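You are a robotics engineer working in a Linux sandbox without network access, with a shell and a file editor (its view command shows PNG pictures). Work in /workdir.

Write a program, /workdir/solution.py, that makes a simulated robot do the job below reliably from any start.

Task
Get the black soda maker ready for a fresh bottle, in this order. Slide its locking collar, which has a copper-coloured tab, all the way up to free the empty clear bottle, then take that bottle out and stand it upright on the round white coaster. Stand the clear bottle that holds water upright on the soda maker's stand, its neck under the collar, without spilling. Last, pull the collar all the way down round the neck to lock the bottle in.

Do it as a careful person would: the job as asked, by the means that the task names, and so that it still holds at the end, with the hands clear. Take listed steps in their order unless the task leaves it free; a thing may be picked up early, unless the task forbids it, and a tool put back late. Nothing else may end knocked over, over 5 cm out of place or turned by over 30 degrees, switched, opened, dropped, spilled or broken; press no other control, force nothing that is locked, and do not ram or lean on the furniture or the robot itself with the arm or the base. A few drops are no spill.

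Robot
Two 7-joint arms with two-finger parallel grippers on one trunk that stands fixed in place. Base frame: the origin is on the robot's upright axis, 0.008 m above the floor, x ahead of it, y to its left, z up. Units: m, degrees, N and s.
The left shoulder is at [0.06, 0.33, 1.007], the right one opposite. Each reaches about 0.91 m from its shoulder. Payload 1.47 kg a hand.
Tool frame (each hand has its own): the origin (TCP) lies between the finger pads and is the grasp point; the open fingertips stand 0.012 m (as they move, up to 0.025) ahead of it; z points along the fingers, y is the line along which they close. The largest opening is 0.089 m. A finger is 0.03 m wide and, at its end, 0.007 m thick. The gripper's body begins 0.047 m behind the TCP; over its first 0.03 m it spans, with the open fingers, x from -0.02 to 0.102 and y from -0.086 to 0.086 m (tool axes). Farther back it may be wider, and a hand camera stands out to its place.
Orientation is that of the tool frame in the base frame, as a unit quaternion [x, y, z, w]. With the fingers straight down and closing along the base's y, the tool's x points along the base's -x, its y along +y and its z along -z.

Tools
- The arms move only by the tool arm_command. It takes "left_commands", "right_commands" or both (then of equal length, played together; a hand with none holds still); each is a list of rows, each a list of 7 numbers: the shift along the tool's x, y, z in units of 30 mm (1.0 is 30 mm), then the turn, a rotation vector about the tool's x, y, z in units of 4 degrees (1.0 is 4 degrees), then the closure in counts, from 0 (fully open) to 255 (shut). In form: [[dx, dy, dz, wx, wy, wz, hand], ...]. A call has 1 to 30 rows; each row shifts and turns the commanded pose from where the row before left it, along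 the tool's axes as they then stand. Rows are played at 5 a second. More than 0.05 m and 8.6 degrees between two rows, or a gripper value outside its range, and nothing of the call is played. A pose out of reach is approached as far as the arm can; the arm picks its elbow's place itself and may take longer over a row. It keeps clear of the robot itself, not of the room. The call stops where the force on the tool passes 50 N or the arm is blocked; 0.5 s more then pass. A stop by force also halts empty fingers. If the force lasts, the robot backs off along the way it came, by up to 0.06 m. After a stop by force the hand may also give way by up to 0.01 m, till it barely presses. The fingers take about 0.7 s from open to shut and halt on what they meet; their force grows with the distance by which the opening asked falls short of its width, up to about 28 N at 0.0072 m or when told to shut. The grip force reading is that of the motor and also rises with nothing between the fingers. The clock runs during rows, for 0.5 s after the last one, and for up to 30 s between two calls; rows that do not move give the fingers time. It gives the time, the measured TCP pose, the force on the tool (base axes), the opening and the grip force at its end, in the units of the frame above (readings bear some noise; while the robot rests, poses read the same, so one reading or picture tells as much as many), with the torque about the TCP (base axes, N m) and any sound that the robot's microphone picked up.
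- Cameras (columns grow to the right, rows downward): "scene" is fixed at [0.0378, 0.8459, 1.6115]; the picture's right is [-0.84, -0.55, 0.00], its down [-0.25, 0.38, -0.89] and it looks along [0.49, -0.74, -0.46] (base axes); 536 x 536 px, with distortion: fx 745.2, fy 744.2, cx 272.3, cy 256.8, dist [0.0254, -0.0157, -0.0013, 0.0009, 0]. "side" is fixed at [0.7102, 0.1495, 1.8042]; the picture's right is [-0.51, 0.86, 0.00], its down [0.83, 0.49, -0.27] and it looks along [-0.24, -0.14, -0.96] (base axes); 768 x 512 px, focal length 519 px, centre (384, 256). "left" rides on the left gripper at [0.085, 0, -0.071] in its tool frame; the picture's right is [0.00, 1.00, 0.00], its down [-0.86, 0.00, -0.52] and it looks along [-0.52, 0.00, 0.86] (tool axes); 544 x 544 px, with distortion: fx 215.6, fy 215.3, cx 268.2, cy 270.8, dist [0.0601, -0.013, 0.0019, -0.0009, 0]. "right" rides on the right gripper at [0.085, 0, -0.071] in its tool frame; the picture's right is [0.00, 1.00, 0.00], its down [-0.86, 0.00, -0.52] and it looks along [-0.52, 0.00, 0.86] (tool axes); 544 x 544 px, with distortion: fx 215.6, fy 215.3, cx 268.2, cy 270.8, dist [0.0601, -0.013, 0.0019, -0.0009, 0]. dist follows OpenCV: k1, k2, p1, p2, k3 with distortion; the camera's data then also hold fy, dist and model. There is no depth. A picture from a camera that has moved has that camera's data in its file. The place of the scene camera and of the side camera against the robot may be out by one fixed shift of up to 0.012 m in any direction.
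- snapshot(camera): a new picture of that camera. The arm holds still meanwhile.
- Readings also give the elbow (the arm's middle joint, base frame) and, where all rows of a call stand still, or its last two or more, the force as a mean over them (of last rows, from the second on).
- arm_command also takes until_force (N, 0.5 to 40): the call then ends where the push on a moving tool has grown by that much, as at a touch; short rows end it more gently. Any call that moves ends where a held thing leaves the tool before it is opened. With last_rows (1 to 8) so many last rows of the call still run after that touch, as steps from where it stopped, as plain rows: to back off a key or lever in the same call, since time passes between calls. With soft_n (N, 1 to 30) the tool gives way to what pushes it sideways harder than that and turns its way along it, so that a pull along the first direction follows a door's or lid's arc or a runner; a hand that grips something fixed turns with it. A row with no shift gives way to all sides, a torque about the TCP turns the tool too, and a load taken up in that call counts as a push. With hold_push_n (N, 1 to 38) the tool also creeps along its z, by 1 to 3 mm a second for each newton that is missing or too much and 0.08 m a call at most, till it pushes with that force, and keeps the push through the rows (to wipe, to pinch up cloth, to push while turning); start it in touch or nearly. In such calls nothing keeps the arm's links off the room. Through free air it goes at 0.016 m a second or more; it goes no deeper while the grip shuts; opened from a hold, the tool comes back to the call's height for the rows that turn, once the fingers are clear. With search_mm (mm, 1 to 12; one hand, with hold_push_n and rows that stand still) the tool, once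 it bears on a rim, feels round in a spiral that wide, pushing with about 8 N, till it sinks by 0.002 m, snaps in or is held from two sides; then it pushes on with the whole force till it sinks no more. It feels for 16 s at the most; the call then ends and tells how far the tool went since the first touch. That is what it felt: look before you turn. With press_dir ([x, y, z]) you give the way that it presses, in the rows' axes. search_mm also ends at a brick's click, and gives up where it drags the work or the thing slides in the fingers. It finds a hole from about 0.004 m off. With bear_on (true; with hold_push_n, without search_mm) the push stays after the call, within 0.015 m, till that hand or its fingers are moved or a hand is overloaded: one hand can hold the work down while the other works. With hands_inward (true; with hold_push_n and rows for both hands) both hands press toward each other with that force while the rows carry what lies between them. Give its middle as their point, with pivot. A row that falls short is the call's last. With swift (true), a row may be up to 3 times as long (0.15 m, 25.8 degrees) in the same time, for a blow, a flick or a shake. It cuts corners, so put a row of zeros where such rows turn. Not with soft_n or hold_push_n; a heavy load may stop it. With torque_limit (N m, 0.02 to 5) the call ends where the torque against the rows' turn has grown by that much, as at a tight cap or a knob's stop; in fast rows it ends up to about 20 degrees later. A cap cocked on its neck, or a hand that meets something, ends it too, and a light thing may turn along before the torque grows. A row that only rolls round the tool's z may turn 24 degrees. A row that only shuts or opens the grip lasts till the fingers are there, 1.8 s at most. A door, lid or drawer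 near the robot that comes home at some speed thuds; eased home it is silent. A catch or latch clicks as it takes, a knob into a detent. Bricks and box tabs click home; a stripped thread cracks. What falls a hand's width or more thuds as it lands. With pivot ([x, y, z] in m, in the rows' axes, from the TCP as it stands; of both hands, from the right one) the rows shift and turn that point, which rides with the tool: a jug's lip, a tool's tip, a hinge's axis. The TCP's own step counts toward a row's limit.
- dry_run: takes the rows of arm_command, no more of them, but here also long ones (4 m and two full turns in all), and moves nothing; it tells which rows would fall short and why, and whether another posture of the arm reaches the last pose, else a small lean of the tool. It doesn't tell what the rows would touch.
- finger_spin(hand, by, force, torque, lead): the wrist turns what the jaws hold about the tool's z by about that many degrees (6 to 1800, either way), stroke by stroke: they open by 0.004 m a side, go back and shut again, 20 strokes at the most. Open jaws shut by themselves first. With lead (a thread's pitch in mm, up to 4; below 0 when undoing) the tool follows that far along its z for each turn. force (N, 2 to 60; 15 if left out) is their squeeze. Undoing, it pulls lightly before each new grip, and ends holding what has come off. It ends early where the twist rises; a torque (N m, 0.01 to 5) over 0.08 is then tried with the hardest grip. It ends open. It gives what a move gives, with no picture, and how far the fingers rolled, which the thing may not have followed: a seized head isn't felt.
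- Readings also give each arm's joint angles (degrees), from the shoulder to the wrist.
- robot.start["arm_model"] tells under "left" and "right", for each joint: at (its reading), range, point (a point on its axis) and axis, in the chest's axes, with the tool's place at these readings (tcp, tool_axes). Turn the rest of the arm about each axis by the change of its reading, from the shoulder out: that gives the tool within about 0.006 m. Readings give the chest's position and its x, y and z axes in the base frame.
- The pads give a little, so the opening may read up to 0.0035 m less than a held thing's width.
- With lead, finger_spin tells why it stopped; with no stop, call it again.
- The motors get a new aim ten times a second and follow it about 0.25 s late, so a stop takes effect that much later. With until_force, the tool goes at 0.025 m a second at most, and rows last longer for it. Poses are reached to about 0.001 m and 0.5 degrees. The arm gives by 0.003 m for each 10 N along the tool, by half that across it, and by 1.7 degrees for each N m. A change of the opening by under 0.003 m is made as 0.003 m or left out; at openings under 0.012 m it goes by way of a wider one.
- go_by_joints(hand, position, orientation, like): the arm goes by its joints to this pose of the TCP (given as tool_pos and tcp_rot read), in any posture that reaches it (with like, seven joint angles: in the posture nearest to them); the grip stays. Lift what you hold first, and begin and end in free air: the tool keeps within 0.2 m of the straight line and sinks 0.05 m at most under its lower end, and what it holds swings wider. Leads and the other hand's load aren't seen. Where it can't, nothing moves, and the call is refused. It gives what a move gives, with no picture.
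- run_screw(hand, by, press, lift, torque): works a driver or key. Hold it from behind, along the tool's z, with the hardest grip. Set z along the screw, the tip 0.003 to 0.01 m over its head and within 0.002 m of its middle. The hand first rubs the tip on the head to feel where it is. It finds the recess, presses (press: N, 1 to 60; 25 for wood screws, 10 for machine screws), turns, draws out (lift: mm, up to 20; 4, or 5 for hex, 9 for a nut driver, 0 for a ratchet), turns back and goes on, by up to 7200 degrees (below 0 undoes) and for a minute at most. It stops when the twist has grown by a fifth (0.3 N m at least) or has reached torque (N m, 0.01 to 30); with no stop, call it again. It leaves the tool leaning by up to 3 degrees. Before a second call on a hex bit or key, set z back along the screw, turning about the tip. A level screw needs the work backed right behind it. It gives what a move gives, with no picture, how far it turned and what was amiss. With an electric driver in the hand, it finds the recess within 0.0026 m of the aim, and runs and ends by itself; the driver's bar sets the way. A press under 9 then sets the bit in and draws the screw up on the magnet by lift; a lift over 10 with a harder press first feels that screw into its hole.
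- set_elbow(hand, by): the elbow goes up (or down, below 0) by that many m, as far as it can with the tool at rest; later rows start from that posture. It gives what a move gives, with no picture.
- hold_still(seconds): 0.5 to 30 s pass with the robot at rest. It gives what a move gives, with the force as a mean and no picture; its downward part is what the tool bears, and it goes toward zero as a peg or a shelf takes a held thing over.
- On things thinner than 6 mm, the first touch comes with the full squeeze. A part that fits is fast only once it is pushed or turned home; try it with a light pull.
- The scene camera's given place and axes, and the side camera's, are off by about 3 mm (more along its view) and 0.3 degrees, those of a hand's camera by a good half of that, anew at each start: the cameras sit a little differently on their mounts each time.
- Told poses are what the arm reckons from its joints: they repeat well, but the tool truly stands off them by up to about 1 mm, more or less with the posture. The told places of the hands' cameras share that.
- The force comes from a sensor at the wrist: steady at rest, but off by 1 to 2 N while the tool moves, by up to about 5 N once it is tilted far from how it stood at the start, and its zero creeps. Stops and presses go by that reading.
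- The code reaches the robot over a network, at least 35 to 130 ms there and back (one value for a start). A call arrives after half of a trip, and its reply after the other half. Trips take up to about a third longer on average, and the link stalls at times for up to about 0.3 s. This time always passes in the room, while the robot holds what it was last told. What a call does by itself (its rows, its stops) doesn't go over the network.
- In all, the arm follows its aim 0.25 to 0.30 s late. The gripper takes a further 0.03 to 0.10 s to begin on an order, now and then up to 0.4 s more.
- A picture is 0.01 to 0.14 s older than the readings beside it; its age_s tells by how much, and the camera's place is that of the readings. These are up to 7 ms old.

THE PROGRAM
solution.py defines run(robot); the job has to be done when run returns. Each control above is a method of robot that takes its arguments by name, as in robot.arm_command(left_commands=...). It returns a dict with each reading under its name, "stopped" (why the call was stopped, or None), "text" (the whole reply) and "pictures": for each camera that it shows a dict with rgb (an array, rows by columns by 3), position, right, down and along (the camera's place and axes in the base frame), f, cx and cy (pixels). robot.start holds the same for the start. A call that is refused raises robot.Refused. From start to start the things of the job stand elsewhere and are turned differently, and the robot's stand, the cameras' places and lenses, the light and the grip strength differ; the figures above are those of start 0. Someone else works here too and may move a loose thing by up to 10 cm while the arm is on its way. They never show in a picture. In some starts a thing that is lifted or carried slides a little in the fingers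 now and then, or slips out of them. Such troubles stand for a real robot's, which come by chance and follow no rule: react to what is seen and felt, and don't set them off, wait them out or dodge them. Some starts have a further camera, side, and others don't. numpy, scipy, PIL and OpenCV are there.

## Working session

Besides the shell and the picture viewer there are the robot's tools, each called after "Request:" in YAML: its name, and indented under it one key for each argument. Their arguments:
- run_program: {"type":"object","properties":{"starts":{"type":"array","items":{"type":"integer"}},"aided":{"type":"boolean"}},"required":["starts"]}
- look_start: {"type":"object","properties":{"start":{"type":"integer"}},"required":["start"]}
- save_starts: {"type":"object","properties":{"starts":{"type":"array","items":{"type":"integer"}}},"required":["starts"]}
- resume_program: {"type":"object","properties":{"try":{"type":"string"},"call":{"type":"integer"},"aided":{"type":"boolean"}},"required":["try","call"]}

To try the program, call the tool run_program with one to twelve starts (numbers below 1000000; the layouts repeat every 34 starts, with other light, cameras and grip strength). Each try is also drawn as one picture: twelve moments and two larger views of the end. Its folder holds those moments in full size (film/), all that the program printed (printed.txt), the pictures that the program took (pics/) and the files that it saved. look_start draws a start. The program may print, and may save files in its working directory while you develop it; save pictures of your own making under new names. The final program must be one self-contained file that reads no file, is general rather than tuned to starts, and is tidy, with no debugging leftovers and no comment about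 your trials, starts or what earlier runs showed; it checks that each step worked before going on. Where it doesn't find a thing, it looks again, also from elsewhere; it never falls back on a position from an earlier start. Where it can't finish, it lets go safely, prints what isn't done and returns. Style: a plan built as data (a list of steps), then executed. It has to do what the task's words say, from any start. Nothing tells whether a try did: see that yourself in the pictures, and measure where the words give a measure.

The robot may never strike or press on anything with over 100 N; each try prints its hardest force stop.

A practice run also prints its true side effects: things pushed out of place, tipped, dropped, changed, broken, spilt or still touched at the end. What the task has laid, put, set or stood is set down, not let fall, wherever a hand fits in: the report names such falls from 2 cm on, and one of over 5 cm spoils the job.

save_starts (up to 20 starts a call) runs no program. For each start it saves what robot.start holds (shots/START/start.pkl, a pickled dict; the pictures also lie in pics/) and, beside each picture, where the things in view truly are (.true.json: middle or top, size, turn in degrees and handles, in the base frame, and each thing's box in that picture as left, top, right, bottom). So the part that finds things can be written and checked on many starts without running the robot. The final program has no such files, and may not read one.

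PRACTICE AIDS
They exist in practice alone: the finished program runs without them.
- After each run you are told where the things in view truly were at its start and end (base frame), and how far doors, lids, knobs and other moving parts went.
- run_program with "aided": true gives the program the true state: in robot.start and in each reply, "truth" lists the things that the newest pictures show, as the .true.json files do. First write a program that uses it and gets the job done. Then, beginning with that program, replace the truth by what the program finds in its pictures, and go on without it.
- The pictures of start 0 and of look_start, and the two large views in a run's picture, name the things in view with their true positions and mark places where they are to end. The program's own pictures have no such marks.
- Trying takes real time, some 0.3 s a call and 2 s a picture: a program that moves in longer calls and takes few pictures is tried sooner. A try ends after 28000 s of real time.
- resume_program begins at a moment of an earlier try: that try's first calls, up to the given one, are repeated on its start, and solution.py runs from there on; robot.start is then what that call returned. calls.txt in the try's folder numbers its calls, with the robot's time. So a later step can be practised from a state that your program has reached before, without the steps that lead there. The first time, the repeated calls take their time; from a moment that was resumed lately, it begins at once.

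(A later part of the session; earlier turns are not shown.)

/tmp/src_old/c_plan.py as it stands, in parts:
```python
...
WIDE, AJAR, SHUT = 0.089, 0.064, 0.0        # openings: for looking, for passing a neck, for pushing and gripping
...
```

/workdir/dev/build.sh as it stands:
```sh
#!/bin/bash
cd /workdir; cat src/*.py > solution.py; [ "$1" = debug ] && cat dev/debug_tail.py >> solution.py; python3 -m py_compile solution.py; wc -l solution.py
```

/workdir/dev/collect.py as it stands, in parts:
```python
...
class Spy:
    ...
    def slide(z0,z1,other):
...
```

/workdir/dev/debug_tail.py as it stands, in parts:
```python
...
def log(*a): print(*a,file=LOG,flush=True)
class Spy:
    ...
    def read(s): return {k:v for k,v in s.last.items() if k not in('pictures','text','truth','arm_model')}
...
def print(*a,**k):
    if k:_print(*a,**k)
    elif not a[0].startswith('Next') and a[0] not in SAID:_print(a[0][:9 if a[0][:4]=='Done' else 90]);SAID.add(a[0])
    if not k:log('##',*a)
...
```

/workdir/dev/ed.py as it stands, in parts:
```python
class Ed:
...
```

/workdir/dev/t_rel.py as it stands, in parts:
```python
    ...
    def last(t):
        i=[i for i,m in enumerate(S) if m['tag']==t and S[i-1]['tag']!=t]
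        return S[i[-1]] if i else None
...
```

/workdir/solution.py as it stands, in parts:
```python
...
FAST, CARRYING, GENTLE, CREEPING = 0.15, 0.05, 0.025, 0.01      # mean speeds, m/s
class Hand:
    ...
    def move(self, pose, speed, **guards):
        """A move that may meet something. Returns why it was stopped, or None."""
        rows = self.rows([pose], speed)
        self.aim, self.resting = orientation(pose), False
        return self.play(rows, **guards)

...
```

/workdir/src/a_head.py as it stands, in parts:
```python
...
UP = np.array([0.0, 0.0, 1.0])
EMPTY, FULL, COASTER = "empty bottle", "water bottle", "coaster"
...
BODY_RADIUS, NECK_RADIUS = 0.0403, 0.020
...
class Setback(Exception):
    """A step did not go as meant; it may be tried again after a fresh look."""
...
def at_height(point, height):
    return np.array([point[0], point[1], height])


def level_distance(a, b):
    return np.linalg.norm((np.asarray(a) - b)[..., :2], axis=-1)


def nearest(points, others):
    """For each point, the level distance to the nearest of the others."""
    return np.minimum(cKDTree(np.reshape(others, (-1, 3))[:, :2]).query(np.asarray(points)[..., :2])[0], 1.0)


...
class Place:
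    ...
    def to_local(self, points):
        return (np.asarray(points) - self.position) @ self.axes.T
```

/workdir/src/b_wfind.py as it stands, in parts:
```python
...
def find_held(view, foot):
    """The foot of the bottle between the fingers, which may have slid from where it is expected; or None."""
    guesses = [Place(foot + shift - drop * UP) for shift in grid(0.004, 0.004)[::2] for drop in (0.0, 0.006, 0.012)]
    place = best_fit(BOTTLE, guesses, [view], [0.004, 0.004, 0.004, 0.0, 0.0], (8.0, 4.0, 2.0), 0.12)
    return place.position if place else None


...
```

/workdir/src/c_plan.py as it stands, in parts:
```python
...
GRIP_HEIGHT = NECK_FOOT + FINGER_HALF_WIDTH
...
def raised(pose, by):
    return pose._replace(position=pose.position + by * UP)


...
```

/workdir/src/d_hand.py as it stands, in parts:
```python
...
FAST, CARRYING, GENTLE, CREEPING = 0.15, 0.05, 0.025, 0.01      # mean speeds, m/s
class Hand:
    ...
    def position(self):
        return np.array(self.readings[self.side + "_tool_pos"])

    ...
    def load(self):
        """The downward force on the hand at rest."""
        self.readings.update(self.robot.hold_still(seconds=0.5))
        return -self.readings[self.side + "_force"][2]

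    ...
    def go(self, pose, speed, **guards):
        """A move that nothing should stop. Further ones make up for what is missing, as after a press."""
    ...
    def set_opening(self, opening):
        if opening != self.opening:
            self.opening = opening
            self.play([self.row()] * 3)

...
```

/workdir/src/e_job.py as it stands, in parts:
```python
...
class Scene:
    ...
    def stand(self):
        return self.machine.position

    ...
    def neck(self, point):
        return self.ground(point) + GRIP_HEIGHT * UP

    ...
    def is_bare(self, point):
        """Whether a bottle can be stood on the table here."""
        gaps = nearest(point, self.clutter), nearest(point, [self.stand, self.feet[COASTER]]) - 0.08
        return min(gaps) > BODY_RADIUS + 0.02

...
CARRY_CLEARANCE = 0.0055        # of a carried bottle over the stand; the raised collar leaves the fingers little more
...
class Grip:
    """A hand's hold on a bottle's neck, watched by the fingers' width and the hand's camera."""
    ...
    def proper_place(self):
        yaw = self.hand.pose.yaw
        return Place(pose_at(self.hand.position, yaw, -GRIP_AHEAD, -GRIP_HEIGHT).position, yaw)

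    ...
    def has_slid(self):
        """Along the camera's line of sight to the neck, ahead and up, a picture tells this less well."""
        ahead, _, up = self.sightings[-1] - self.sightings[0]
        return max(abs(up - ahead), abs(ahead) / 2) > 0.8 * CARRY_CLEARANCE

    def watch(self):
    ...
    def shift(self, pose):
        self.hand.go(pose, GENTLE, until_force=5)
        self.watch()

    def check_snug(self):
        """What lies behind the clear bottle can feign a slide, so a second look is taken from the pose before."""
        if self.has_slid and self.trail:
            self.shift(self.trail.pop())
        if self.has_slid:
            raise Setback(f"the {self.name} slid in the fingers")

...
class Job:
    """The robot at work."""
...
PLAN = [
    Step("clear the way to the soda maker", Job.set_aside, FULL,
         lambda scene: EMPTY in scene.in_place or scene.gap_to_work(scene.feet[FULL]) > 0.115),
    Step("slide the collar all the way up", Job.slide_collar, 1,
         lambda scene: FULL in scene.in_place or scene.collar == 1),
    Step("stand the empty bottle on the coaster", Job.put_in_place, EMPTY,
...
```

```bash
cd /workdir && cat dev/ed.py && cat > /tmp/e.py <<'E'
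import sys; sys.path.insert(0,'dev')
from ed import Ed
r=Ed('src/e_job.py')
r('''    def is_bare(self, point):
        """Whether a bottle can be stood on the table here."""
        gaps = nearest(point, self.clutter), nearest(point, [self.stand, self.feet[COASTER]]) - 0.08
        return min(gaps) > BODY_RADIUS + 0.02
''','''    def is_firm(self, point):
        """Whether a bottle can be stood here: on bare table, or well within the stand."""
        gaps = nearest(point, self.clutter), nearest(point, [self.stand, self.feet[COASTER]]) - 0.08
        return min(gaps) > BODY_RADIUS + 0.02 or level_distance(point, self.stand) < 0.02
''')
r('''CARRY_CLEARANCE = 0.0055        # of a carried bottle over the stand; the raised collar leaves the fingers little more
LEG = 0.04                      # how far a bottle is carried between two looks at it
TOUCH_DOWN = {EMPTY: 3.0, FULL: 7.0}        # the change of force by which a bottle is felt to stand
''','''CARRY_CLEARANCE = 0.0055        # of a carried bottle over the stand
HEADROOM = 0.003                # how much higher the raised collar lets the fingers go
LEG = 0.04                      # how far a bottle is carried between two looks at it
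LEAST_LOAD = {EMPTY: 0.5, FULL: 3.0}        # the weight by which a bottle is felt to hang
TOUCH_DOWN = {EMPTY: 3.0, FULL: 7.0}        # the change of force by which a bottle is felt to stand
''')
r('''    """A hand's hold on a bottle's neck, watched by the fingers' width and the hand's camera."""
''','''    """A hand's hold on a bottle's neck, watched by the fingers' width, the weight and the hand's camera."""
''')
r('''        self.height = scene.stand[2] + GRIP_HEIGHT + CARRY_CLEARANCE
        self.first_stand = scene.stand
''','''        self.first_stand = scene.stand
        self.tare = hand.load()
        self.made_up = 0.0      # how much higher the hand goes because the bottle has slid
''')
r('''    @property
    def holds(self):''','''    @property
    def height(self):
        return self.first_stand[2] + GRIP_HEIGHT + CARRY_CLEARANCE + self.made_up

    @property
    def holds(self):''')
r('''    def has_slid(self):
        """Along the camera's line of sight to the neck, ahead and up, a picture tells this less well."""
        ahead, _, up = self.sightings[-1] - self.sightings[0]
        return max(abs(up - ahead), abs(ahead) / 2) > 0.8 * CARRY_CLEARANCE
''','''    def slide(self):
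        """How far the bottle has slid. Along the line of sight to the neck, ahead and up, a picture tells little."""
        ahead, _, up = self.sightings[-1] - self.sightings[0]
        return max(abs(up - ahead), abs(ahead) / 2)

    @property
    def hangs_low(self):
        return self.slide - self.made_up > 0.8 * CARRY_CLEARANCE
''')
r('''        foot = find_held(self.views[-1], self.proper_place.position)
        if foot is None:
            raise Setback(f"the {self.name} does not sit properly in the fingers")
        self.sightings.append(self.proper_place.to_local(foot))

    def lift(self):
        self.hand.set_opening(SHUT)
        self.watch()
        self.hand.go(raised(self.hand.pose, self.height - self.hand.pose.position[2]), GENTLE)
        self.watch()
        self.check_snug()
''','''        foot = find_held(self.views[-1], self.proper_place.position)
        self.sightings.append(-LONGEST_SLIDE * UP if foot is None else self.proper_place.to_local(foot))

    def lift(self):
        self.hand.set_opening(SHUT)
        self.watch()
        self.hand.go(levelled(self.hand.pose, self.height), GENTLE)
        self.watch()
''')
r('''        if self.has_slid and self.trail:
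            self.shift(self.trail.pop())
        if self.has_slid:
            raise Setback(f"the {self.name} slid in the fingers")
''','''        if self.hangs_low and self.trail:
            self.shift(self.trail.pop())
        if self.hangs_low:
            raise Setback(f"the {self.name} slid in the fingers")

    def check_aloft(self):
        if self.hand.load() - self.tare < LEAST_LOAD[self.name]:
            raise Setback(f"the {self.name} slid down onto its foot")

    def make_up_for_slide(self):
        """Go higher by as much as the bottle has slid, once the fingers are out from under the collar."""
        if self.hangs_low and level_distance(self.proper_place.position, self.scene.stand) > 0.08:
            self.made_up = min(self.slide, LONGEST_SLIDE)
            self.hand.go(levelled(self.hand.pose, self.height), GENTLE, until_force=12)
''')
r('''            if snugly:
                self.check_snug()
                if level''','''            if not snugly:
                self.make_up_for_slide()
            self.check_aloft()
            if snugly:
                self.check_snug()
                if level''')
r('''        """Carry the bottle back till there is bare table under it, or its old place."""
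        while self.trail and self.holds and not self.scene.is_bare(self.proper_place.position):
            self.hand.go(self.trail.pop(), GENTLE, until_force=12)
''','''        """Carry the bottle back, as high as the collar allows, till it is over firm ground or its old place."""
        for pose in [self.hand.pose] + self.trail[::-1]:
            if self.holds and not self.scene.is_firm(self.proper_place.position):
                self.hand.go(levelled(pose, self.height + HEADROOM), GENTLE, until_force=12)
''')
r=Ed('src/c_plan.py')
r('''def look_pose(''','''def levelled(pose, height):
    return pose._replace(position=at_height(pose.position, height))


def look_pose(''')
r=Ed('src/b_wfind.py')
r('''for drop in (0.0, 0.006, 0.012)]''','''for drop in (0.0, 0.006, 0.012)]''')
r=Ed('src/e_job.py')
r('''LEG = 0.04 ''','''LONGEST_SLIDE = 0.015           # of a neck that is still held; taken as given where the camera can't make it out
LEG = 0.04 ''')
E
python3 /tmp/e.py; grep -n "class Grip" -A118 src/e_job.py | tail -75
```

```text
class Ed:
    def __init__(s,f): s.f='/workdir/'+f;s.s=open(s.f).read()
    def __call__(s,a,b):
        assert s.s.count(a)==1,(s.s.count(a),a)
        s.s=s.s.replace(a,b);open(s.f,'w').write(s.s)
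174-        self.hand.set_opening(SHUT)
175-        self.watch()
176-        self.hand.go(levelled(self.hand.pose, self.height), GENTLE)
177-        self.watch()
178-
179-    def shift(self, pose):
180-        self.hand.go(pose, GENTLE, until_force=5)
181-        self.watch()
182-
183-    def check_snug(self):
184-        """What lies behind the clear bottle can feign a slide, so a second look is taken from the pose before."""
185-        if self.hangs_low and self.trail:
186-            self.shift(self.trail.pop())
187-        if self.hangs_low:
188-            raise Setback(f"the {self.name} slid in the fingers")
189-
190-    def check_aloft(self):
191-        if self.hand.load() - self.tare < LEAST_LOAD[self.name]:
192-            raise Setback(f"the {self.name} slid down onto its foot")
193-
194-    def make_up_for_slide(self):
195-        """Go higher by as much as the bottle has slid, once the fingers are out from under the collar."""
196-        if self.hangs_low and level_distance(self.proper_place.position, self.scene.stand) > 0.08:
197-            self.made_up = min(self.slide, LONGEST_SLIDE)
198-            self.hand.go(levelled(self.hand.pose, self.height), GENTLE, until_force=12)
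199-
200-    def bring(self, point, yaw, snugly=False):
201-        """Carry the bottle over the point.
202-
203-        snugly: only as long as it doesn't slide, and steering by the soda maker in the same pictures as the bottle,
204-        so that the camera's own error drops out.
205-        """
206-        hand, scene = self.hand, self.scene
207-        for legs in range(int(level_distance(point, self.proper_place.position) / LEG) + 1, 0, -1):
208-            if not snugly:
209-                self.make_up_for_slide()
210-            self.check_aloft()
211-            if snugly:
212-                self.check_snug()
213-                if level_distance(self.proper_place.position, scene.stand) < 0.13:
214-                    scene.see_machine(self.views)
215-            offset = np.median(self.sightings, 0) * (1.0 if snugly else [0.6, 0.0, 0.0])
216-            neck = Place(point + scene.stand - self.first_stand, yaw).to_base(-offset)
217-            self.trail.append(hand.pose)
218-            self.shift(between(hand.pose, pose_at(at_height(neck, self.height), yaw, GRIP_AHEAD), legs + 1)[1])
219-
220-    def turn_back(self):
221-        """Carry the bottle back, as high as the collar allows, till it is over firm ground or its old place."""
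222-        for pose in [self.hand.pose] + self.trail[::-1]:
223-            if self.holds and not self.scene.is_firm(self.proper_place.position):
224-                self.hand.go(levelled(pose, self.height + HEADROOM), GENTLE, until_force=12)
225-
226-    def set_down(self):
227-        """Lower the bottle till it is felt to stand, and let go."""
228-        hand, scene = self.hand, self.scene
229-        neck = scene.neck(self.proper_place.position)
230-        low = raised(hand.pose, neck[2] - 0.012 - hand.pose.position[2])
231-        for extra in (0.0, 3.0):
232-            if self.holds and hand.position[2] > neck[2] + 0.003:
233-                hand.move(low, CREEPING, until_force=TOUCH_DOWN[self.name] + extra)
234-        hand.set_opening(AJAR)
235-        hand.way_out = neck_visit(scene.machine, neck, hand.pose.yaw)[1::-1]
236-
237-
238-# ---------------------------------------------------------------- the steps
239-
240-STEADYING_FORCES = (22.0, 16.0)
241-# Pushes at the tab, upward and downward, till its stop is felt: (aim past the stop, force). The arm gives a lot.
242-PUSHES = {1: [(-0.005, 38.0), (0.016, 8.0), (0.026, 20.0), (0.034, 30.0)],
243-          -1: [(-0.012, 20.0), (0.028, 24.0), (0.036, 34.0)]}
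244-TOLERANCES = {EMPTY: 0.011, FULL: 0.0045}       # of a bottle's place on the coaster, and under the collar
245-
246-
247-class Job:
248-    """The robot at work."""
```

```bash
cd /workdir && cat > /tmp/e.py <<'E'
import sys; sys.path.insert(0,'dev')
from ed import Ed
r=Ed('src/e_job.py')
r('''        """Carry the bottle back, as high as the collar allows, till it is over firm ground or its old place."""
        for pose in [self.hand.pose] + self.trail[::-1]:
            if self.holds and not self.scene.is_firm(self.proper_place.position):
''','''        """Carry the bottle back, as high as the collar allows, till it is over firm ground or its old place.

        A hand that has made up for a slide no longer fits under the collar, and stays.
        """
        for pose in [self.hand.pose] + self.trail[::-1]:
            if self.holds and not self.made_up and not self.scene.is_firm(self.proper_place.position):
''')
E
python3 /tmp/e.py
cat > dev/inject_tail.py <<'E'

# fault injection (dev only): mimic slides with ordinary commands
_shift=Grip.shift;INJ={}
def shift(self,pose):
    h=self.hand;d=level_distance(self.proper_place.position,self.scene.stand);k=INJ.get(self.name)
    if k and (self.name==EMPTY or EMPTY in self.scene.in_place) and k[1]<d<k[2]:
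        del INJ[self.name];_print('INJECT',self.name[:5],k,round(d,3));log('## INJECT',k,d)
        if k[0]=='rest':
            self.first_stand=self.first_stand-0.006*UP;h.go(levelled(h.pose,self.height),CREEPING);pose=raised(pose,-0.006)
        else:
            p=h.pose;z=self.scene.neck(self.proper_place.position)[2]
            h.move(levelled(p,z-.002),CREEPING,until_force=TOUCH_DOWN[self.name]);h.set_opening(0.05);h.go(levelled(p,z+k[0]),CREEPING);h.set_opening(SHUT);h.go(p,GENTLE)
    _shift(self,pose)
Grip.shift=shift
_run2=run
def run(robot):
    g=np.random.default_rng(int(1e4*sum(robot.start['left_tool_pos'])))
    INJ[EMPTY]=[('rest',-1,.02),('rest',.02,.05),('rest',.05,.085)][g.integers(3)]
    INJ[FULL]=[('rest',0,.045),('rest',.045,.085),(.008,.125,.2),(.014,.125,.2)][g.integers(4)]
    _run2(robot)
E
sed -i 's|python3 -m py_compile|[ "$1" = inject ] \&\& cat dev/debug_tail.py dev/inject_tail.py >> solution.py; python3 -m py_compile|' dev/build.sh; dev/build.sh inject
```

```text
1325 solution.py
```

Request:
run_program:
  starts: [121,124,127,128,129,130,131,132]
  aided: true

```text
start 121: the program ran to its end; ended at 352 s after 262 calls; force stops 0; side effects: none; picture: runs/014_start121/film.png
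truly, at the start (base frame, m): soda maker sealing collar middle [0.719, -0.085, 1.032], slid to 0.0358 (shut 0.0, open 0.036); soda bottle middle [0.725, -0.086, 0.905], turned -5.0 degrees; blank coaster middle [0.557, -0.234, 0.765], turned -26.0 degrees; soda bottle middle [0.585, -0.081, 0.885], turned -96.0 degrees; soda maker stand top [0.725, -0.086, 0.782], turned -95.0 degrees; soda maker gas button middle [0.767, -0.09, 1.188], slid to -0.0 (shut 0.0, open 0.005)
truly, at the end (base frame, m): soda maker sealing collar middle [0.719, -0.085, 1.032], slid to 0.0356 (shut 0.0, open 0.036); soda bottle middle [0.557, -0.236, 0.891], turned -25.0 degrees; blank coaster middle [0.557, -0.234, 0.765], turned -26.0 degrees; soda bottle middle [0.728, -0.087, 0.905], turned -84.0 degrees; soda maker stand top [0.725, -0.086, 0.782], turned -95.0 degrees; vitamin bottle cap middle [0.601, 0.307, 0.9], turned -88.0 degrees; lipstick cap middle [0.543, 0.252, 0.814], turned -94.0 degrees; lipstick middle [0.543, 0.252, 0.795], turned -94.0 degrees; vitamin bottle middle [0.601, 0.307, 0.832], turned -88.0 degrees; soda maker gas button middle [0.767, -0.09, 1.188], slid to -0.0 (shut 0.0, open 0.005); toner bottle lid middle [0.675, 0.421, 0.929], turned to -0.0 degrees (shut 0.0, open 130.0); face cream jar lid middle [0.582, 0.379, 0.81], turned -103.0 degrees
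truly, parts that move: soda maker sealing collar slides from 0 (shut) to 36 (open) mm: 35.8 at the start, -0 to 35.8 on the way, 35.6 at the end; soda maker gas button slides from 0 (shut) to 5 (open) mm: -0 at the start, -0 to -0 on the way, -0 at the end; toner bottle lid turns from 0 (shut) to 130 (open) degrees: -0 at the start, -0 to -0 on the way, -0 at the end; blush compact lid turns from 0 (shut) to 120 (open) degrees: -0 at the start, -0 to -0 on the way, -0 at the end; micellar water bottle lid turns from 0 (shut) to 130 (open) degrees: -0 at the start, -0 to -0 on the way, -0 at the end
INJECT empty ('rest', -1, 0.02) 0.002
Setback: stopped in row 8 (right hand): the force on the tool changed by as much as was as
INJECT water ('rest', 0.045, 0.085) 0.081
Setback: stopped in row 3 (left hand): the force on the tool changed by as much as was ask
Done: the

start 124: the program ran to its end; ended at 292 s after 223 calls; force stops 0; side effects: none; picture: runs/014_start124/film.png
truly, at the start (base frame, m): soda maker sealing collar middle [0.758, -0.056, 1.035], slid to 0.0358 (shut 0.0, open 0.036); soda bottle middle [0.764, -0.056, 0.908], turned 1.0 degrees; blank coaster middle [0.631, -0.227, 0.769], turned 68.0 degrees; soda bottle middle [0.67, 0.181, 0.888], turned -138.0 degrees; soda maker stand top [0.764, -0.056, 0.786], turned -89.0 degrees
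truly, at the end (base frame, m): soda maker sealing collar middle [0.758, -0.056, 1.035], slid to 0.0358 (shut 0.0, open 0.036); soda bottle middle [0.634, -0.226, 0.894], turned -21.0 degrees; blank coaster middle [0.631, -0.227, 0.769], turned 68.0 degrees; soda bottle middle [0.763, -0.055, 0.908], turned -148.0 degrees; soda maker stand top [0.764, -0.056, 0.786], turned -89.0 degrees; vitamin bottle cap middle [0.598, 0.321, 0.903], turned -81.0 degrees; lipstick cap middle [0.547, 0.26, 0.817], turned -88.0 degrees; lipstick middle [0.547, 0.26, 0.799], turned -88.0 degrees; vitamin bottle middle [0.598, 0.321, 0.835], turned -81.0 degrees; toner bottle lid middle [0.66, 0.443, 0.932], turned to -0.0 degrees (shut 0.0, open 130.0); face cream jar lid middle [0.571, 0.391, 0.813], turned -97.0 degrees
truly, parts that move: soda maker sealing collar slides from 0 (shut) to 36 (open) mm: 35.8 at the start, -0 to 35.8 on the way, 35.8 at the end; toner bottle lid turns from 0 (shut) to 130 (open) degrees: -0 at the start, -0 to -0 on the way, -0 at the end; soda maker gas button slides from 0 (shut) to 5 (open) mm: -0 at the start, -0 to -0 on the way, -0 at the end; blush compact lid turns from 0 (shut) to 120 (open) degrees: -0 at the start, -0 to -0 on the way, -0 at the end; micellar water bottle lid turns from 0 (shut) to 130 (open) degrees: -0 at the start, -0 to -0 on the way, -0 at the end
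INJECT empty ('rest', 0.02, 0.05) 0.037
Setback: the empty bottle slid down onto its foot.
INJECT water ('rest', 0, 0.045) 0.029
Done: the

start 127: the program ran to its end; ended at 291 s after 215 calls; force stops 0; side effects: none; picture: runs/014_start127/film.png
truly, at the start (base frame, m): soda maker sealing collar middle [0.76, 0.041, 1.03], slid to 0.0358 (shut 0.0, open 0.036); soda bottle middle [0.766, 0.041, 0.903], turned 5.0 degrees; blank coaster middle [0.645, -0.142, 0.764], turned -104.0 degrees; soda bottle middle [0.697, 0.226, 0.883], turned 104.0 degrees; soda maker stand top [0.766, 0.041, 0.781], turned -85.0 degrees; vitamin bottle cap middle [0.572, 0.405, 0.898], turned -77.0 degrees
truly, at the end (base frame, m): soda maker sealing collar middle [0.76, 0.041, 1.03], slid to 0.0358 (shut 0.0, open 0.036); soda bottle middle [0.645, -0.144, 0.889], turned -30.0 degrees; blank coaster middle [0.645, -0.142, 0.764], turned -104.0 degrees; soda bottle middle [0.767, 0.041, 0.903], turned 100.0 degrees; soda maker stand top [0.766, 0.041, 0.781], turned -85.0 degrees; vitamin bottle cap middle [0.572, 0.405, 0.898], turned -77.0 degrees; lipstick cap middle [0.526, 0.34, 0.812], turned -84.0 degrees; lipstick middle [0.526, 0.34, 0.794], turned -84.0 degrees; vitamin bottle middle [0.572, 0.405, 0.83], turned -77.0 degrees; earbud case middle [0.549, 0.106, 0.772], turned -77.0 degrees
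truly, parts that move: soda maker sealing collar slides from 0 (shut) to 36 (open) mm: 35.8 at the start, -0 to 35.8 on the way, 35.8 at the end; soda maker gas button slides from 0 (shut) to 5 (open) mm: -0 at the start, -0 to -0 on the way, -0 at the end; blush compact lid turns from 0 (shut) to 120 (open) degrees: -0 at the start, -0 to -0 on the way, -0 at the end; micellar water bottle lid turns from 0 (shut) to 130 (open) degrees: -0 at the start, -0 to -0 on the way, -0 at the end; toner bottle lid turns from 0 (shut) to 130 (open) degrees: -0 at the start, -0 to -0 on the way, -0 at the end
INJECT empty ('rest', 0.02, 0.05) 0.038
Setback: the empty bottle slid down onto its foot.
INJECT water ('rest', 0, 0.045) 0.03
Setback: stopped in row 6 (left hand): the force on the tool changed by as much as was ask
Done: the

start 128: the program ran to its end; ended at 298 s after 223 calls; force stops 0; side effects: none; picture: runs/014_start128/film.png
truly, at the start (base frame, m): soda maker sealing collar middle [0.771, -0.058, 1.043], slid to 0.0358 (shut 0.0, open 0.036); soda bottle middle [0.778, -0.058, 0.917], turned 2.0 degrees; blank coaster middle [0.648, -0.224, 0.777], turned -34.0 degrees; soda bottle middle [0.711, 0.178, 0.897], turned 158.0 degrees; soda maker stand top [0.778, -0.058, 0.794], turned -88.0 degrees; vitamin bottle cap middle [0.605, 0.317, 0.912], turned -80.0 degrees; lipstick cap middle [0.555, 0.255, 0.826], turned -87.0 degrees
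truly, at the end (base frame, m): soda maker sealing collar middle [0.771, -0.058, 1.043], slid to 0.0358 (shut 0.0, open 0.036); soda bottle middle [0.644, -0.225, 0.903], turned -14.0 degrees; blank coaster middle [0.648, -0.224, 0.777], turned -34.0 degrees; soda bottle middle [0.777, -0.058, 0.917], turned 149.0 degrees; soda maker stand top [0.778, -0.058, 0.794], turned -88.0 degrees; vitamin bottle cap middle [0.605, 0.317, 0.912], turned -80.0 degrees; lipstick cap middle [0.555, 0.255, 0.826], turned -87.0 degrees; lipstick middle [0.555, 0.255, 0.807], turned -87.0 degrees; vitamin bottle middle [0.605, 0.317, 0.844], turned -80.0 degrees; face cream jar lid middle [0.577, 0.386, 0.822], turned -96.0 degrees; toner bottle lid middle [0.665, 0.439, 0.94], turned to -0.0 degrees (shut 0.0, open 130.0)
truly, parts that move: soda maker sealing collar slides from 0 (shut) to 36 (open) mm: 35.8 at the start, -0 to 35.8 on the way, 35.8 at the end; toner bottle lid turns from 0 (shut) to 130 (open) degrees: -0 at the start, -0 to -0 on the way, -0 at the end; soda maker gas button slides from 0 (shut) to 5 (open) mm: -0 at the start, -0 to -0 on the way, -0 at the end; blush compact lid turns from 0 (shut) to 120 (open) degrees: -0 at the start, -0 to -0 on the way, -0 at the end; micellar water bottle lid turns from 0 (shut) to 130 (open) degrees: -0 at the start, -0 to -0 on the way, -0 at the end
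INJECT empty ('rest', 0.02, 0.05) 0.035
Setback: the empty bottle slid down onto its foot.
INJECT water (0.008, 0.125, 0.2) 0.182
Setback: the water bottle slid in the fingers.
Done: the

start 129: the program ran to its end; ended at 357 s after 271 calls; force stops 0; side effects: none; picture: runs/014_start129/film.png
truly, at the start (base frame, m): soda maker sealing collar middle [0.746, -0.047, 1.049], slid to 0.0358 (shut 0.0, open 0.036); soda bottle middle [0.752, -0.047, 0.922], turned 2.0 degrees; blank coaster middle [0.614, -0.174, 0.782], turned -176.0 degrees; soda bottle middle [0.717, 0.229, 0.902], turned -8.0 degrees; soda maker stand top [0.752, -0.047, 0.799], turned -88.0 degrees; soda maker gas button middle [0.794, -0.046, 1.205], slid to -0.0 (shut 0.0, open 0.005)
truly, at the end (base frame, m): soda maker sealing collar middle [0.746, -0.047, 1.049], slid to 0.0358 (shut 0.0, open 0.036); soda bottle middle [0.611, -0.175, 0.908], turned -22.0 degrees; blank coaster middle [0.614, -0.174, 0.782], turned -176.0 degrees; soda bottle middle [0.752, -0.049, 0.922], turned -19.0 degrees; soda maker stand top [0.752, -0.047, 0.799], turned -88.0 degrees; vitamin bottle cap middle [0.579, 0.327, 0.917], turned -80.0 degrees; lipstick cap middle [0.529, 0.265, 0.831], turned -87.0 degrees; lipstick middle [0.529, 0.265, 0.812], turned -87.0 degrees; vitamin bottle middle [0.579, 0.327, 0.849], turned -80.0 degrees; toner bottle lid middle [0.639, 0.449, 0.946], turned to -0.0 degrees (shut 0.0, open 130.0); face cream jar lid middle [0.552, 0.396, 0.827], turned -96.0 degrees; face cream jar middle [0.552, 0.396, 0.804], turned -96.0 degrees
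truly, parts that move: soda maker sealing collar slides from 0 (shut) to 36 (open) mm: 35.8 at the start, -0 to 35.8 on the way, 35.8 at the end; soda maker gas button slides from 0 (shut) to 5 (open) mm: -0 at the start, -0 to -0 on the way, -0 at the end; toner bottle lid turns from 0 (shut) to 130 (open) degrees: -0 at the start, -0 to -0 on the way, -0 at the end; blush compact lid turns from 0 (shut) to 120 (open) degrees: -0 at the start, -0 to -0 on the way, -0 at the end; micellar water bottle lid turns from 0 (shut) to 130 (open) degrees: -0 at the start, -0 to -0 on the way, -0 at the end
INJECT empty ('rest', -1, 0.02) 0.0
Setback: the empty bottle slid down onto its foot.
Setback: stopped in row 5 (left hand): the held thing left the tool; the commanded pose is
INJECT water (0.014, 0.125, 0.2) 0.176
Setback: the water bottle slid in the fingers.
Done: the

start 130: the program ran to its end; ended at 292 s after 220 calls; force stops 0; side effects: none; picture: runs/014_start130/film.png
truly, at the start (base frame, m): soda maker sealing collar middle [0.773, -0.014, 1.039], slid to 0.0358 (shut 0.0, open 0.036); soda bottle middle [0.779, -0.014, 0.912], turned 6.0 degrees; blank coaster middle [0.612, -0.154, 0.773], turned -162.0 degrees; soda bottle middle [0.71, 0.232, 0.892], turned -66.0 degrees; soda maker stand top [0.779, -0.014, 0.79], turned -84.0 degrees; vitamin bottle cap middle [0.581, 0.348, 0.907], turned -76.0 degrees; lipstick cap middle [0.536, 0.283, 0.821], turned -83.0 degrees
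truly, at the end (base frame, m): soda maker sealing collar middle [0.773, -0.014, 1.039], slid to 0.0357 (shut 0.0, open 0.036); soda bottle middle [0.611, -0.157, 0.898], turned 5.0 degrees; blank coaster middle [0.612, -0.154, 0.773], turned -162.0 degrees; soda bottle middle [0.782, -0.012, 0.912], turned -72.0 degrees; soda maker stand top [0.779, -0.014, 0.79], turned -84.0 degrees; vitamin bottle cap middle [0.581, 0.348, 0.907], turned -76.0 degrees; lipstick cap middle [0.536, 0.283, 0.821], turned -83.0 degrees; lipstick middle [0.536, 0.283, 0.803], turned -83.0 degrees; vitamin bottle middle [0.581, 0.348, 0.839], turned -76.0 degrees; toner bottle lid middle [0.633, 0.474, 0.936], turned to -0.0 degrees (shut 0.0, open 130.0); face cream jar lid middle [0.549, 0.415, 0.817], turned -92.0 degrees
truly, parts that move: soda maker sealing collar slides from 0 (shut) to 36 (open) mm: 35.8 at the start, -0 to 35.8 on the way, 35.7 at the end; toner bottle lid turns from 0 (shut) to 130 (open) degrees: -0 at the start, -0 to -0 on the way, -0 at the end; soda maker gas button slides from 0 (shut) to 5 (open) mm: -0 at the start, -0 to -0 on the way, -0 at the end; blush compact lid turns from 0 (shut) to 120 (open) degrees: -0 at the start, -0 to -0 on the way, -0 at the end; micellar water bottle lid turns from 0 (shut) to 130 (open) degrees: -0 at the start, -0 to -0 on the way, -0 at the end
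INJECT empty ('rest', -1, 0.02) 0.006
Setback: the empty bottle slid down onto its foot.
INJECT water (0.014, 0.125, 0.2) 0.191
Setback: the water bottle slid in the fingers.
Done: the

start 131: the program ran to its end; ended at 301 s after 219 calls; force stops 0; side effects: none; picture: runs/014_start131/film.png
truly, at the start (base frame, m): soda maker sealing collar middle [0.773, -0.113, 1.029], slid to 0.0358 (shut 0.0, open 0.036); soda bottle middle [0.779, -0.113, 0.902], turned -2.0 degrees; blank coaster middle [0.657, -0.195, 0.763], turned 88.0 degrees; soda bottle middle [0.679, 0.183, 0.882], turned -4.0 degrees; soda maker stand top [0.779, -0.113, 0.78], turned -92.0 degrees
truly, at the end (base frame, m): soda maker sealing collar middle [0.773, -0.113, 1.029], slid to 0.0358 (shut 0.0, open 0.036); soda bottle middle [0.661, -0.199, 0.888], turned -3.0 degrees; blank coaster middle [0.657, -0.195, 0.763], turned 88.0 degrees; soda bottle middle [0.78, -0.113, 0.902], turned -50.0 degrees; soda maker stand top [0.779, -0.113, 0.78], turned -92.0 degrees; vitamin bottle cap middle [0.634, 0.272, 0.897], turned -84.0 degrees; lipstick cap middle [0.579, 0.214, 0.811], turned -91.0 degrees; lipstick middle [0.579, 0.214, 0.793], turned -91.0 degrees; vitamin bottle middle [0.634, 0.272, 0.829], turned -84.0 degrees; toner bottle lid middle [0.702, 0.39, 0.926], turned to -0.0 degrees (shut 0.0, open 130.0); face cream jar lid middle [0.611, 0.343, 0.807], turned -100.0 degrees
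truly, parts that move: soda maker sealing collar slides from 0 (shut) to 36 (open) mm: 35.8 at the start, -0 to 35.8 on the way, 35.8 at the end; toner bottle lid turns from 0 (shut) to 130 (open) degrees: -0 at the start, -0 to -0 on the way, -0 at the end; soda maker gas button slides from 0 (shut) to 5 (open) mm: -0 at the start, -0 to -0 on the way, -0 at the end; blush compact lid turns from 0 (shut) to 120 (open) degrees: -0 at the start, -0 to -0 on the way, -0 at the end; micellar water bottle lid turns from 0 (shut) to 130 (open) degrees: -0 at the start, -0 to -0 on the way, -0 at the end
INJECT empty ('rest', 0.02, 0.05) 0.036
Setback: the empty bottle slid down onto its foot.
INJECT water ('rest', 0.045, 0.085) 0.08
Setback: stopped in row 5 (left hand): the force on the tool changed by as much as was ask
Done: the

start 132: the program ran to its end; ended at 288 s after 220 calls; force stops 0; side effects: none; picture: runs/014_start132/film.png
truly, at the start (base frame, m): soda maker sealing collar middle [0.719, -0.027, 1.045], slid to 0.0358 (shut 0.0, open 0.036); soda bottle middle [0.725, -0.027, 0.918], turned -3.0 degrees; blank coaster middle [0.529, -0.164, 0.779], turned -133.0 degrees; soda bottle middle [0.617, 0.243, 0.898], turned 108.0 degrees; soda maker stand top [0.725, -0.027, 0.796], turned -93.0 degrees; soda maker gas button middle [0.767, -0.029, 1.202], slid to -0.0 (shut 0.0, open 0.005); vitamin bottle cap middle [0.589, 0.362, 0.913], turned -86.0 degrees
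truly, at the end (base frame, m): soda maker sealing collar middle [0.719, -0.027, 1.045], slid to 0.0358 (shut 0.0, open 0.036); soda bottle middle [0.528, -0.161, 0.904], turned -23.0 degrees; blank coaster middle [0.529, -0.164, 0.779], turned -133.0 degrees; soda bottle middle [0.726, -0.027, 0.918], turned 98.0 degrees; soda maker stand top [0.725, -0.027, 0.796], turned -93.0 degrees; vitamin bottle cap middle [0.589, 0.362, 0.913], turned -86.0 degrees; lipstick cap middle [0.533, 0.305, 0.827], turned -92.0 degrees; lipstick middle [0.533, 0.305, 0.809], turned -92.0 degrees; vitamin bottle middle [0.589, 0.362, 0.845], turned -86.0 degrees; earbud case middle [0.521, 0.071, 0.787], turned -86.0 degrees; face cream jar lid middle [0.568, 0.434, 0.823], turned -101.0 degrees
truly, parts that move: soda maker sealing collar slides from 0 (shut) to 36 (open) mm: 35.8 at the start, -0 to 35.8 on the way, 35.8 at the end; soda maker gas button slides from 0 (shut) to 5 (open) mm: -0 at the start, -0 to -0 on the way, -0 at the end; blush compact lid turns from 0 (shut) to 120 (open) degrees: -0 at the start, -0 to -0 on the way, -0 at the end; micellar water bottle lid turns from 0 (shut) to 130 (open) degrees: -0 at the start, -0 to -0 on the way, -0 at the end; toner bottle lid turns from 0 (shut) to 130 (open) degrees: -0 at the start, -0 to -0 on the way, -0 at the end
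INJECT empty ('rest', -1, 0.02) 0.002
Setback: stopped in row 7 (right hand): the force on the tool changed by as much as was as
INJECT water (0.008, 0.125, 0.2) 0.181
Setback: the water bottle slid in the fingers.
Done: the
```

```bash
cd /workdir && for s in 121 131 127; do grep -A14 "INJECT" runs/014_start$s/log.txt | grep -v "step_back\|rest<\|= \|set_opening<lift" | sed "s/stopped in row/STOP/; s/(\(left\|right\) hand): the force.*//" | tr -s ' ' | cut -c1-130 ; echo; done
```

```text
## INJECT ('rest', -1, 0.02) 0.0016262688990699627
103 shift<bring r 140.3 [0.7166, -0.0856, 1.023] [-5. 0.] F [-0.3, -0.1, -0.8] w 0.0401 
104 shift<shift r 142.7 [0.6915, -0.108, 1.0231] [-8.1 0. ] F [-0.8, -0.7, 1.8] w 0.0401 STOP 8 
105 turn_back<carry r 143.6 [0.6917, -0.1076, 1.0231] [-8.2 0.1] F [-0.3, -0.3, -0.2] w 0.0401 
106 turn_back<carry r 145.6 [0.717, -0.0853, 1.0263] [-4.9 0. ] F [0.1, 0.2, -1.3] w 0.0401 
107 set_down<carry r 147.2 [0.7173, -0.0854, 1.023] [-5. -0.1] F [-0.4, 0.1, 0.1] w 0.0401 STOP 5 
108 set_opening<set_down r 148.6 [0.7173, -0.0854, 1.023] [-5. 0.] F [-0.3, 0.3, -0.2] w 0.0636 
## Setback: STOP 8 
113 pic 41 left search<survey [([0.726, -0.086], 0.782, 0), ([0.647, 0.143], 0.762, 0)] [[0.557, -0.234]] [0.0001]
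114 pic 42 right search<survey [([0.726, -0.086], 0.782, 0), ([0.647, 0.143], 0.762, 0)] [[0.557, -0.234]] [0.0001]
--
## INJECT ('rest', 0.045, 0.085) 0.08090006045781493
190 shift<bring l 246.8 [0.6922, -0.0108, 1.023] [-7.1 -0.1] F [0.6, 0.9, -6.7] w 0.0408 
191 shift<shift l 248.1 [0.6942, -0.017, 1.0235] [-7.1 -0.1] F [0.8, 0.1, -5.1] w 0.0408 STOP 3 
192 turn_back<carry l 248.9 [0.6943, -0.0162, 1.0235] [-7.1 0. ] F [0.9, 0.4, -7.0] w 0.0408 
193 turn_back<carry l 250.1 [0.6922, -0.0095, 1.0259] [-7.1 0. ] F [0.7, 0.6, -8.8] w 0.0408 
194 turn_back<carry l 252.5 [0.6793, 0.0279, 1.0251] [-5.2 0. ] F [0.6, 0.5, -8.6] w 0.0408 
195 turn_back<carry l 254.5 [0.6686, 0.0567, 1.0256] [-4.2 0. ] F [0.6, 0.7, -8.6] w 0.0408 
196 set_down<carry l 258.3 [0.6688, 0.0572, 1.0033] [-4.1 0. ] F [1.0, 1.1, -4.3] w 0.0408 STOP 16 
197 set_opening<set_down l 260.1 [0.6688, 0.0571, 1.0032] [-4.1 0. ] F [0.7, 0.7, -2.0] w 0.0643 
## Setback: STOP 3 
202 pic 75 left search<survey [([0.557, -0.236], 0.768, 0), ([0.677, 0.058], 0.762, 0)] [[0.557, -0.234]] [0.0001]

## INJECT ('rest', 0.02, 0.05) 0.03627085624690862
61 shift<bring r 88.9 [0.744, -0.1345, 1.0205] [-7.5 0. ] F [0.3, -0.1, 0.0] w 0.0411 
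62 shift<shift r 91.1 [0.7139, -0.1553, 1.0205] [-7.1 -0.4] F [1.3, 1.6, 2.0] w 0.0407 
63 pic 24 right watch<g [([0.726, -0.157], 0.778, 3), ([0.679, 0.183], 0.76, 0)] [[0.657, -0.195]] [0.0001]
64 load<check_aloft r 92.4 [0.7141, -0.1554, 1.0205] [-7.2 -0.4] F [1.2, 1.8, 2.2] w 0.0407 
65 turn_back<carry r 94.0 [0.7138, -0.1558, 1.0218] [-7.1 0. ] F [0.4, 0.0, -1.6] w 0.0407 
66 turn_back<carry r 96.2 [0.7444, -0.1336, 1.0235] [-7.1 0. ] F [0.3, -0.3, -1.5] w 0.0407 
67 turn_back<carry r 99.2 [0.7724, -0.1119, 1.023] [-7.5 0. ] F [0.0, -0.2, -1.6] w 0.0407 
68 set_opening<set_down r 100.6 [0.7725, -0.1119, 1.0225] [-7.2 -0. ] F [0.2, -0.2, -0.3] w 0.064 
## Setback: the empty bottle slid down onto its foot.
--
## INJECT ('rest', 0.045, 0.085) 0.07957951221693904
147 shift<bring l 193.6 [0.748, -0.0412, 1.021] [-2.8 0. ] F [1.0, -0.1, -7.6] w 0.0407 
148 shift<shift l 195.2 [0.7522, -0.0545, 1.0211] [-5. -0.1] F [1.1, 0.0, -6.8] w 0.0407 STOP 5 
149 turn_back<carry l 196.8 [0.7525, -0.0547, 1.0235] [-5.5 0. ] F [1.5, -0.3, -8.6] w 0.0407 
150 turn_back<carry l 198.8 [0.7476, -0.0415, 1.0223] [-2.8 0. ] F [1.6, -0.5, -8.4] w 0.0407 
151 turn_back<carry l 201.2 [0.7355, -0.0035, 1.0225] [ 2.1 -0.2] F [1.3, -0.6, -8.0] w 0.0407 
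152 turn_back<carry l 203.5 [0.7251, 0.0316, 1.0237] [6.8 0. ] F [1.0, -0.8, -8.0] w 0.0407 
153 set_down<carry l 207.2 [0.7255, 0.0317, 1.0009] [6.8 0. ] F [1.5, -0.2, -3.4] w 0.0407 STOP 16 
154 set_opening<set_down l 209.1 [0.7255, 0.0318, 1.0008] [6.8 0. ] F [1.0, -0.6, -1.2] w 0.0636 
## Setback: STOP 5 
159 pic 58 left search<survey [([0.661, -0.199], 0.766, 0), ([0.732, 0.034], 0.76, 0)] [[0.657, -0.195]] [0.0001]

## INJECT ('rest', 0.02, 0.05) 0.03806543670677282
60 shift<bring r 87.6 [0.7363, 0.0104, 1.0194] [-0.2 0.2] F [0.0, 0.1, -0.6] w 0.0403 
61 shift<shift r 90.6 [0.7167, -0.0195, 1.0195] [-6.2 0.1] F [0.2, 0.4, -0.5] w 0.0403 
62 pic 24 right watch<g [([0.727, -0.021], 0.781, 0), ([0.697, 0.226], 0.761, 0)] [[0.645, -0.142]] [0.0]
63 load<check_aloft r 91.9 [0.7167, -0.0195, 1.0194] [-6.2 0.1] F [0.2, 0.3, -0.5] w 0.0403 
64 shift<shift r 94.9 [0.6968, -0.0481, 1.0192] [-12. -0.] F [0.6, 0.6, 0.3] w 0.0403 
65 pic 25 right watch<g [([0.707, -0.051], 0.78, 0), ([0.697, 0.226], 0.761, 0)] [[0.645, -0.142]] [0.0001]
66 load<check_aloft r 96.1 [0.6967, -0.0479, 1.0193] [-12. -0.] F [0.6, 0.4, 0.8] w 0.0403 
67 turn_back<carry r 97.0 [0.6955, -0.0484, 1.0216] [-12. 0.1] F [0.2, 0.4, -0.6] w 0.0403 
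68 turn_back<carry r 99.2 [0.7173, -0.0194, 1.0227] [-6.2 0. ] F [0.0, 0.3, -0.7] w 0.0403 
69 turn_back<carry r 101.4 [0.736, 0.0106, 1.0218] [-0.2 0. ] F [0.0, 0.1, -0.8] w 0.0403 
70 turn_back<carry r 103.6 [0.7554, 0.0405, 1.0232] [5.5 0.2] F [0.0, 0.3, -0.4] w 0.0403 
71 set_down<carry r 105.3 [0.7553, 0.0405, 1.019] [5.6 0.1] F [-0.2, 0.2, 1.3] w 0.0403 STOP 6 
--
## INJECT ('rest', 0, 0.045) 0.03039032435766857
154 shift<bring l 207.0 [0.747, 0.0709, 1.0201] [ 6.4 -0. ] F [0.2, 0.3, -6.2] w 0.0418 
155 shift<shift l 208.7 [0.7521, 0.0544, 1.0199] [6. 0.] F [0.3, -0.2, -3.9] w 0.0418 STOP 6 
156 set_opening<set_down l 210.1 [0.7519, 0.0558, 1.0196] [6. 0.] F [-0.1, 0.4, 0.0] w 0.0635 
## Setback: STOP 6 
161 pic 60 left search<survey [([0.645, -0.144], 0.767, 0), ([0.762, 0.055], 0.781, 0)] [[0.645, -0.142]] [0.0001]
162 pic 61 right search<survey [([0.645, -0.144], 0.767, 0), ([0.762, 0.055], 0.781, 0)] [[0.645, -0.142]] [0.0001]
163 pic 62 scene fixed_views<see_all [([0.645, -0.144], 0.767, 0), ([0.762, 0.055], 0.781, 0)] [[0.645, -0.142]] [0.0001]
164 pic 63 side fixed_views<see_all [([0.645, -0.144], 0.767, 0), ([0.762, 0.055], 0.781, 0)] [[0.645, -0.142]] [0.0001]
```

```bash
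cd /workdir && cat > dev/moved.py <<'E'
import pickle,glob,sys,numpy as np
for f in sorted(glob.glob('runs/%s*/meta.pkl'%sys.argv[1])):
    M=pickle.load(open(f,'rb'));last={};out=[]
    for i,m in enumerate(M):
        cnt={}
        for t in m['truth'] or []:
            n=t['name'];cnt[n]=cnt.get(n,0)+1
            if 'centre' not in t or 'collar' in n: continue
            c=np.array(t['centre'])[:2]
            L=last.setdefault(n,[])
            d=min([np.linalg.norm(c-p) for p in L],default=0)
            if d>0.012 and not m['tag'].startswith('watch') and not (n=='soda bottle' and len(L)<4): out.append((i,m['tag'][:14],n,round(d,3)))
            L.append(c)
    if out: print(f[5:17],out[:5])
E
python3 dev/moved.py 0
```

```text
005_start1/m [(18, 'empty via', 'soda bottle', np.float64(0.123)), (22, 'empty over', 'soda bottle', np.float64(0.124)), (38, 'full via', 'soda bottle', np.float64(0.133))]
005_start19/ [(14, 'full via', 'soda bottle', np.float64(0.108)), (18, 'full over', 'soda bottle', np.float64(0.107)), (30, 'tab look', 'soda bottle', np.float64(0.062)), (30, 'tab look', 'soda maker gas button', np.float64(0.077)), (30, 'tab look', 'soda maker', np.float64(0.077))]
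005_start24/ [(18, 'empty via', 'soda bottle', np.float64(0.059)), (22, 'empty over', 'soda bottle', np.float64(0.057)), (38, 'full around', 'vitamin bottle cap', np.float64(0.142)), (38, 'full around', 'vitamin bottle', np.float64(0.077)), (39, 'full lifted', 'vitamin bottle', np.float64(0.02))]
005_start7/m [(18, 'empty via', 'soda bottle', np.float64(0.096)), (22, 'empty over', 'soda bottle', np.float64(0.096)), (38, 'full via', 'soda bottle', np.float64(0.109))]
008_start10/ [(18, 'empty via', 'soda bottle', np.float64(0.075)), (22, 'empty over', 'soda bottle', np.float64(0.075)), (38, 'full via', 'soda bottle', np.float64(0.141))]
008_start17/ [(18, 'empty via', 'soda bottle', np.float64(0.078)), (22, 'empty over', 'soda bottle', np.float64(0.076)), (38, 'full via', 'soda bottle', np.float64(0.074))]
008_start18/ [(18, 'empty via', 'soda bottle', np.float64(0.105)), (22, 'empty over', 'soda bottle', np.float64(0.105)), (38, 'full via', 'soda bottle', np.float64(0.131))]
008_start19/ [(14, 'full via', 'soda bottle', np.float64(0.107)), (18, 'full over', 'soda bottle', np.float64(0.108)), (30, 'tab after', 'soda bottle', np.float64(0.016)), (30, 'tab after', 'soda maker', np.float64(0.016)), (30, 'tab after', 'soda maker gas button', np.float64(0.016))]
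008_start28/ [(16, 'empty via', 'soda bottle', np.float64(0.106)), (19, 'empty over', 'soda bottle', np.float64(0.106)), (33, 'full via', 'soda bottle', np.float64(0.127))]
008_start3/m [(18, 'empty via', 'soda bottle', np.float64(0.126)), (22, 'empty over', 'soda bottle', np.float64(0.128)), (38, 'full via', 'soda bottle', np.float64(0.121))]
011_start117 [(38, 'come_near<carr', 'soda bottle', np.float64(0.041)), (39, 'come_near<reac', 'soda bottle', np.float64(0.016)), (39, 'come_near<reac', 'soda bottle', np.float64(0.042)), (39, 'come_near<reac', 'blush compact lid', np.float64(0.038))]
014_start127 [(60, 'search<survey', 'soda bottle', np.float64(0.013))]
014_start132 [(23, 'search<survey', 'soda bottle', np.float64(0.013))]
```

```bash
cd /workdir && python3 - <<'E'
s=open('dev/inject_tail.py').read()
s=s[:s.index('_run2=run')]+'''
_pip=Job.put_in_place;MOV={}
def put_in_place(self,name):
    thing=COASTER if name==EMPTY else FULL
    if thing in MOV:
        d=MOV.pop(thing);self.scene.feet[thing]=self.scene.feet[thing]+d@self.scene.machine.axes;_print('FAKE',thing[:5],d[:2]);log('## FAKE',thing,d)
    _pip(self,name)
PLAN[:]=[s._replace(action=put_in_place) if s.action is _pip else s for s in PLAN]
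_run2=run
def run(robot):
    g=np.random.default_rng(int(1e4*sum(robot.start['left_tool_pos'])))
    INJ[EMPTY]=[(.008,.122,.2),(.014,.122,.2)][g.integers(2)]
    MOV[COASTER]=np.array([[.06,-.06,0],[-.08,.02,0],[0,-.05,0],[-.02,-.02,0]][g.integers(4)])
    MOV[FULL]=np.array([[-.07,-.05,0],[-.02,.09,0],[-.025,0,0],[0,-.08,0]][g.integers(4)])
    _run2(robot)
'''
open('dev/inject_tail.py','w').write(s)
E
dev/build.sh inject
```

```text
1334 solution.py
```

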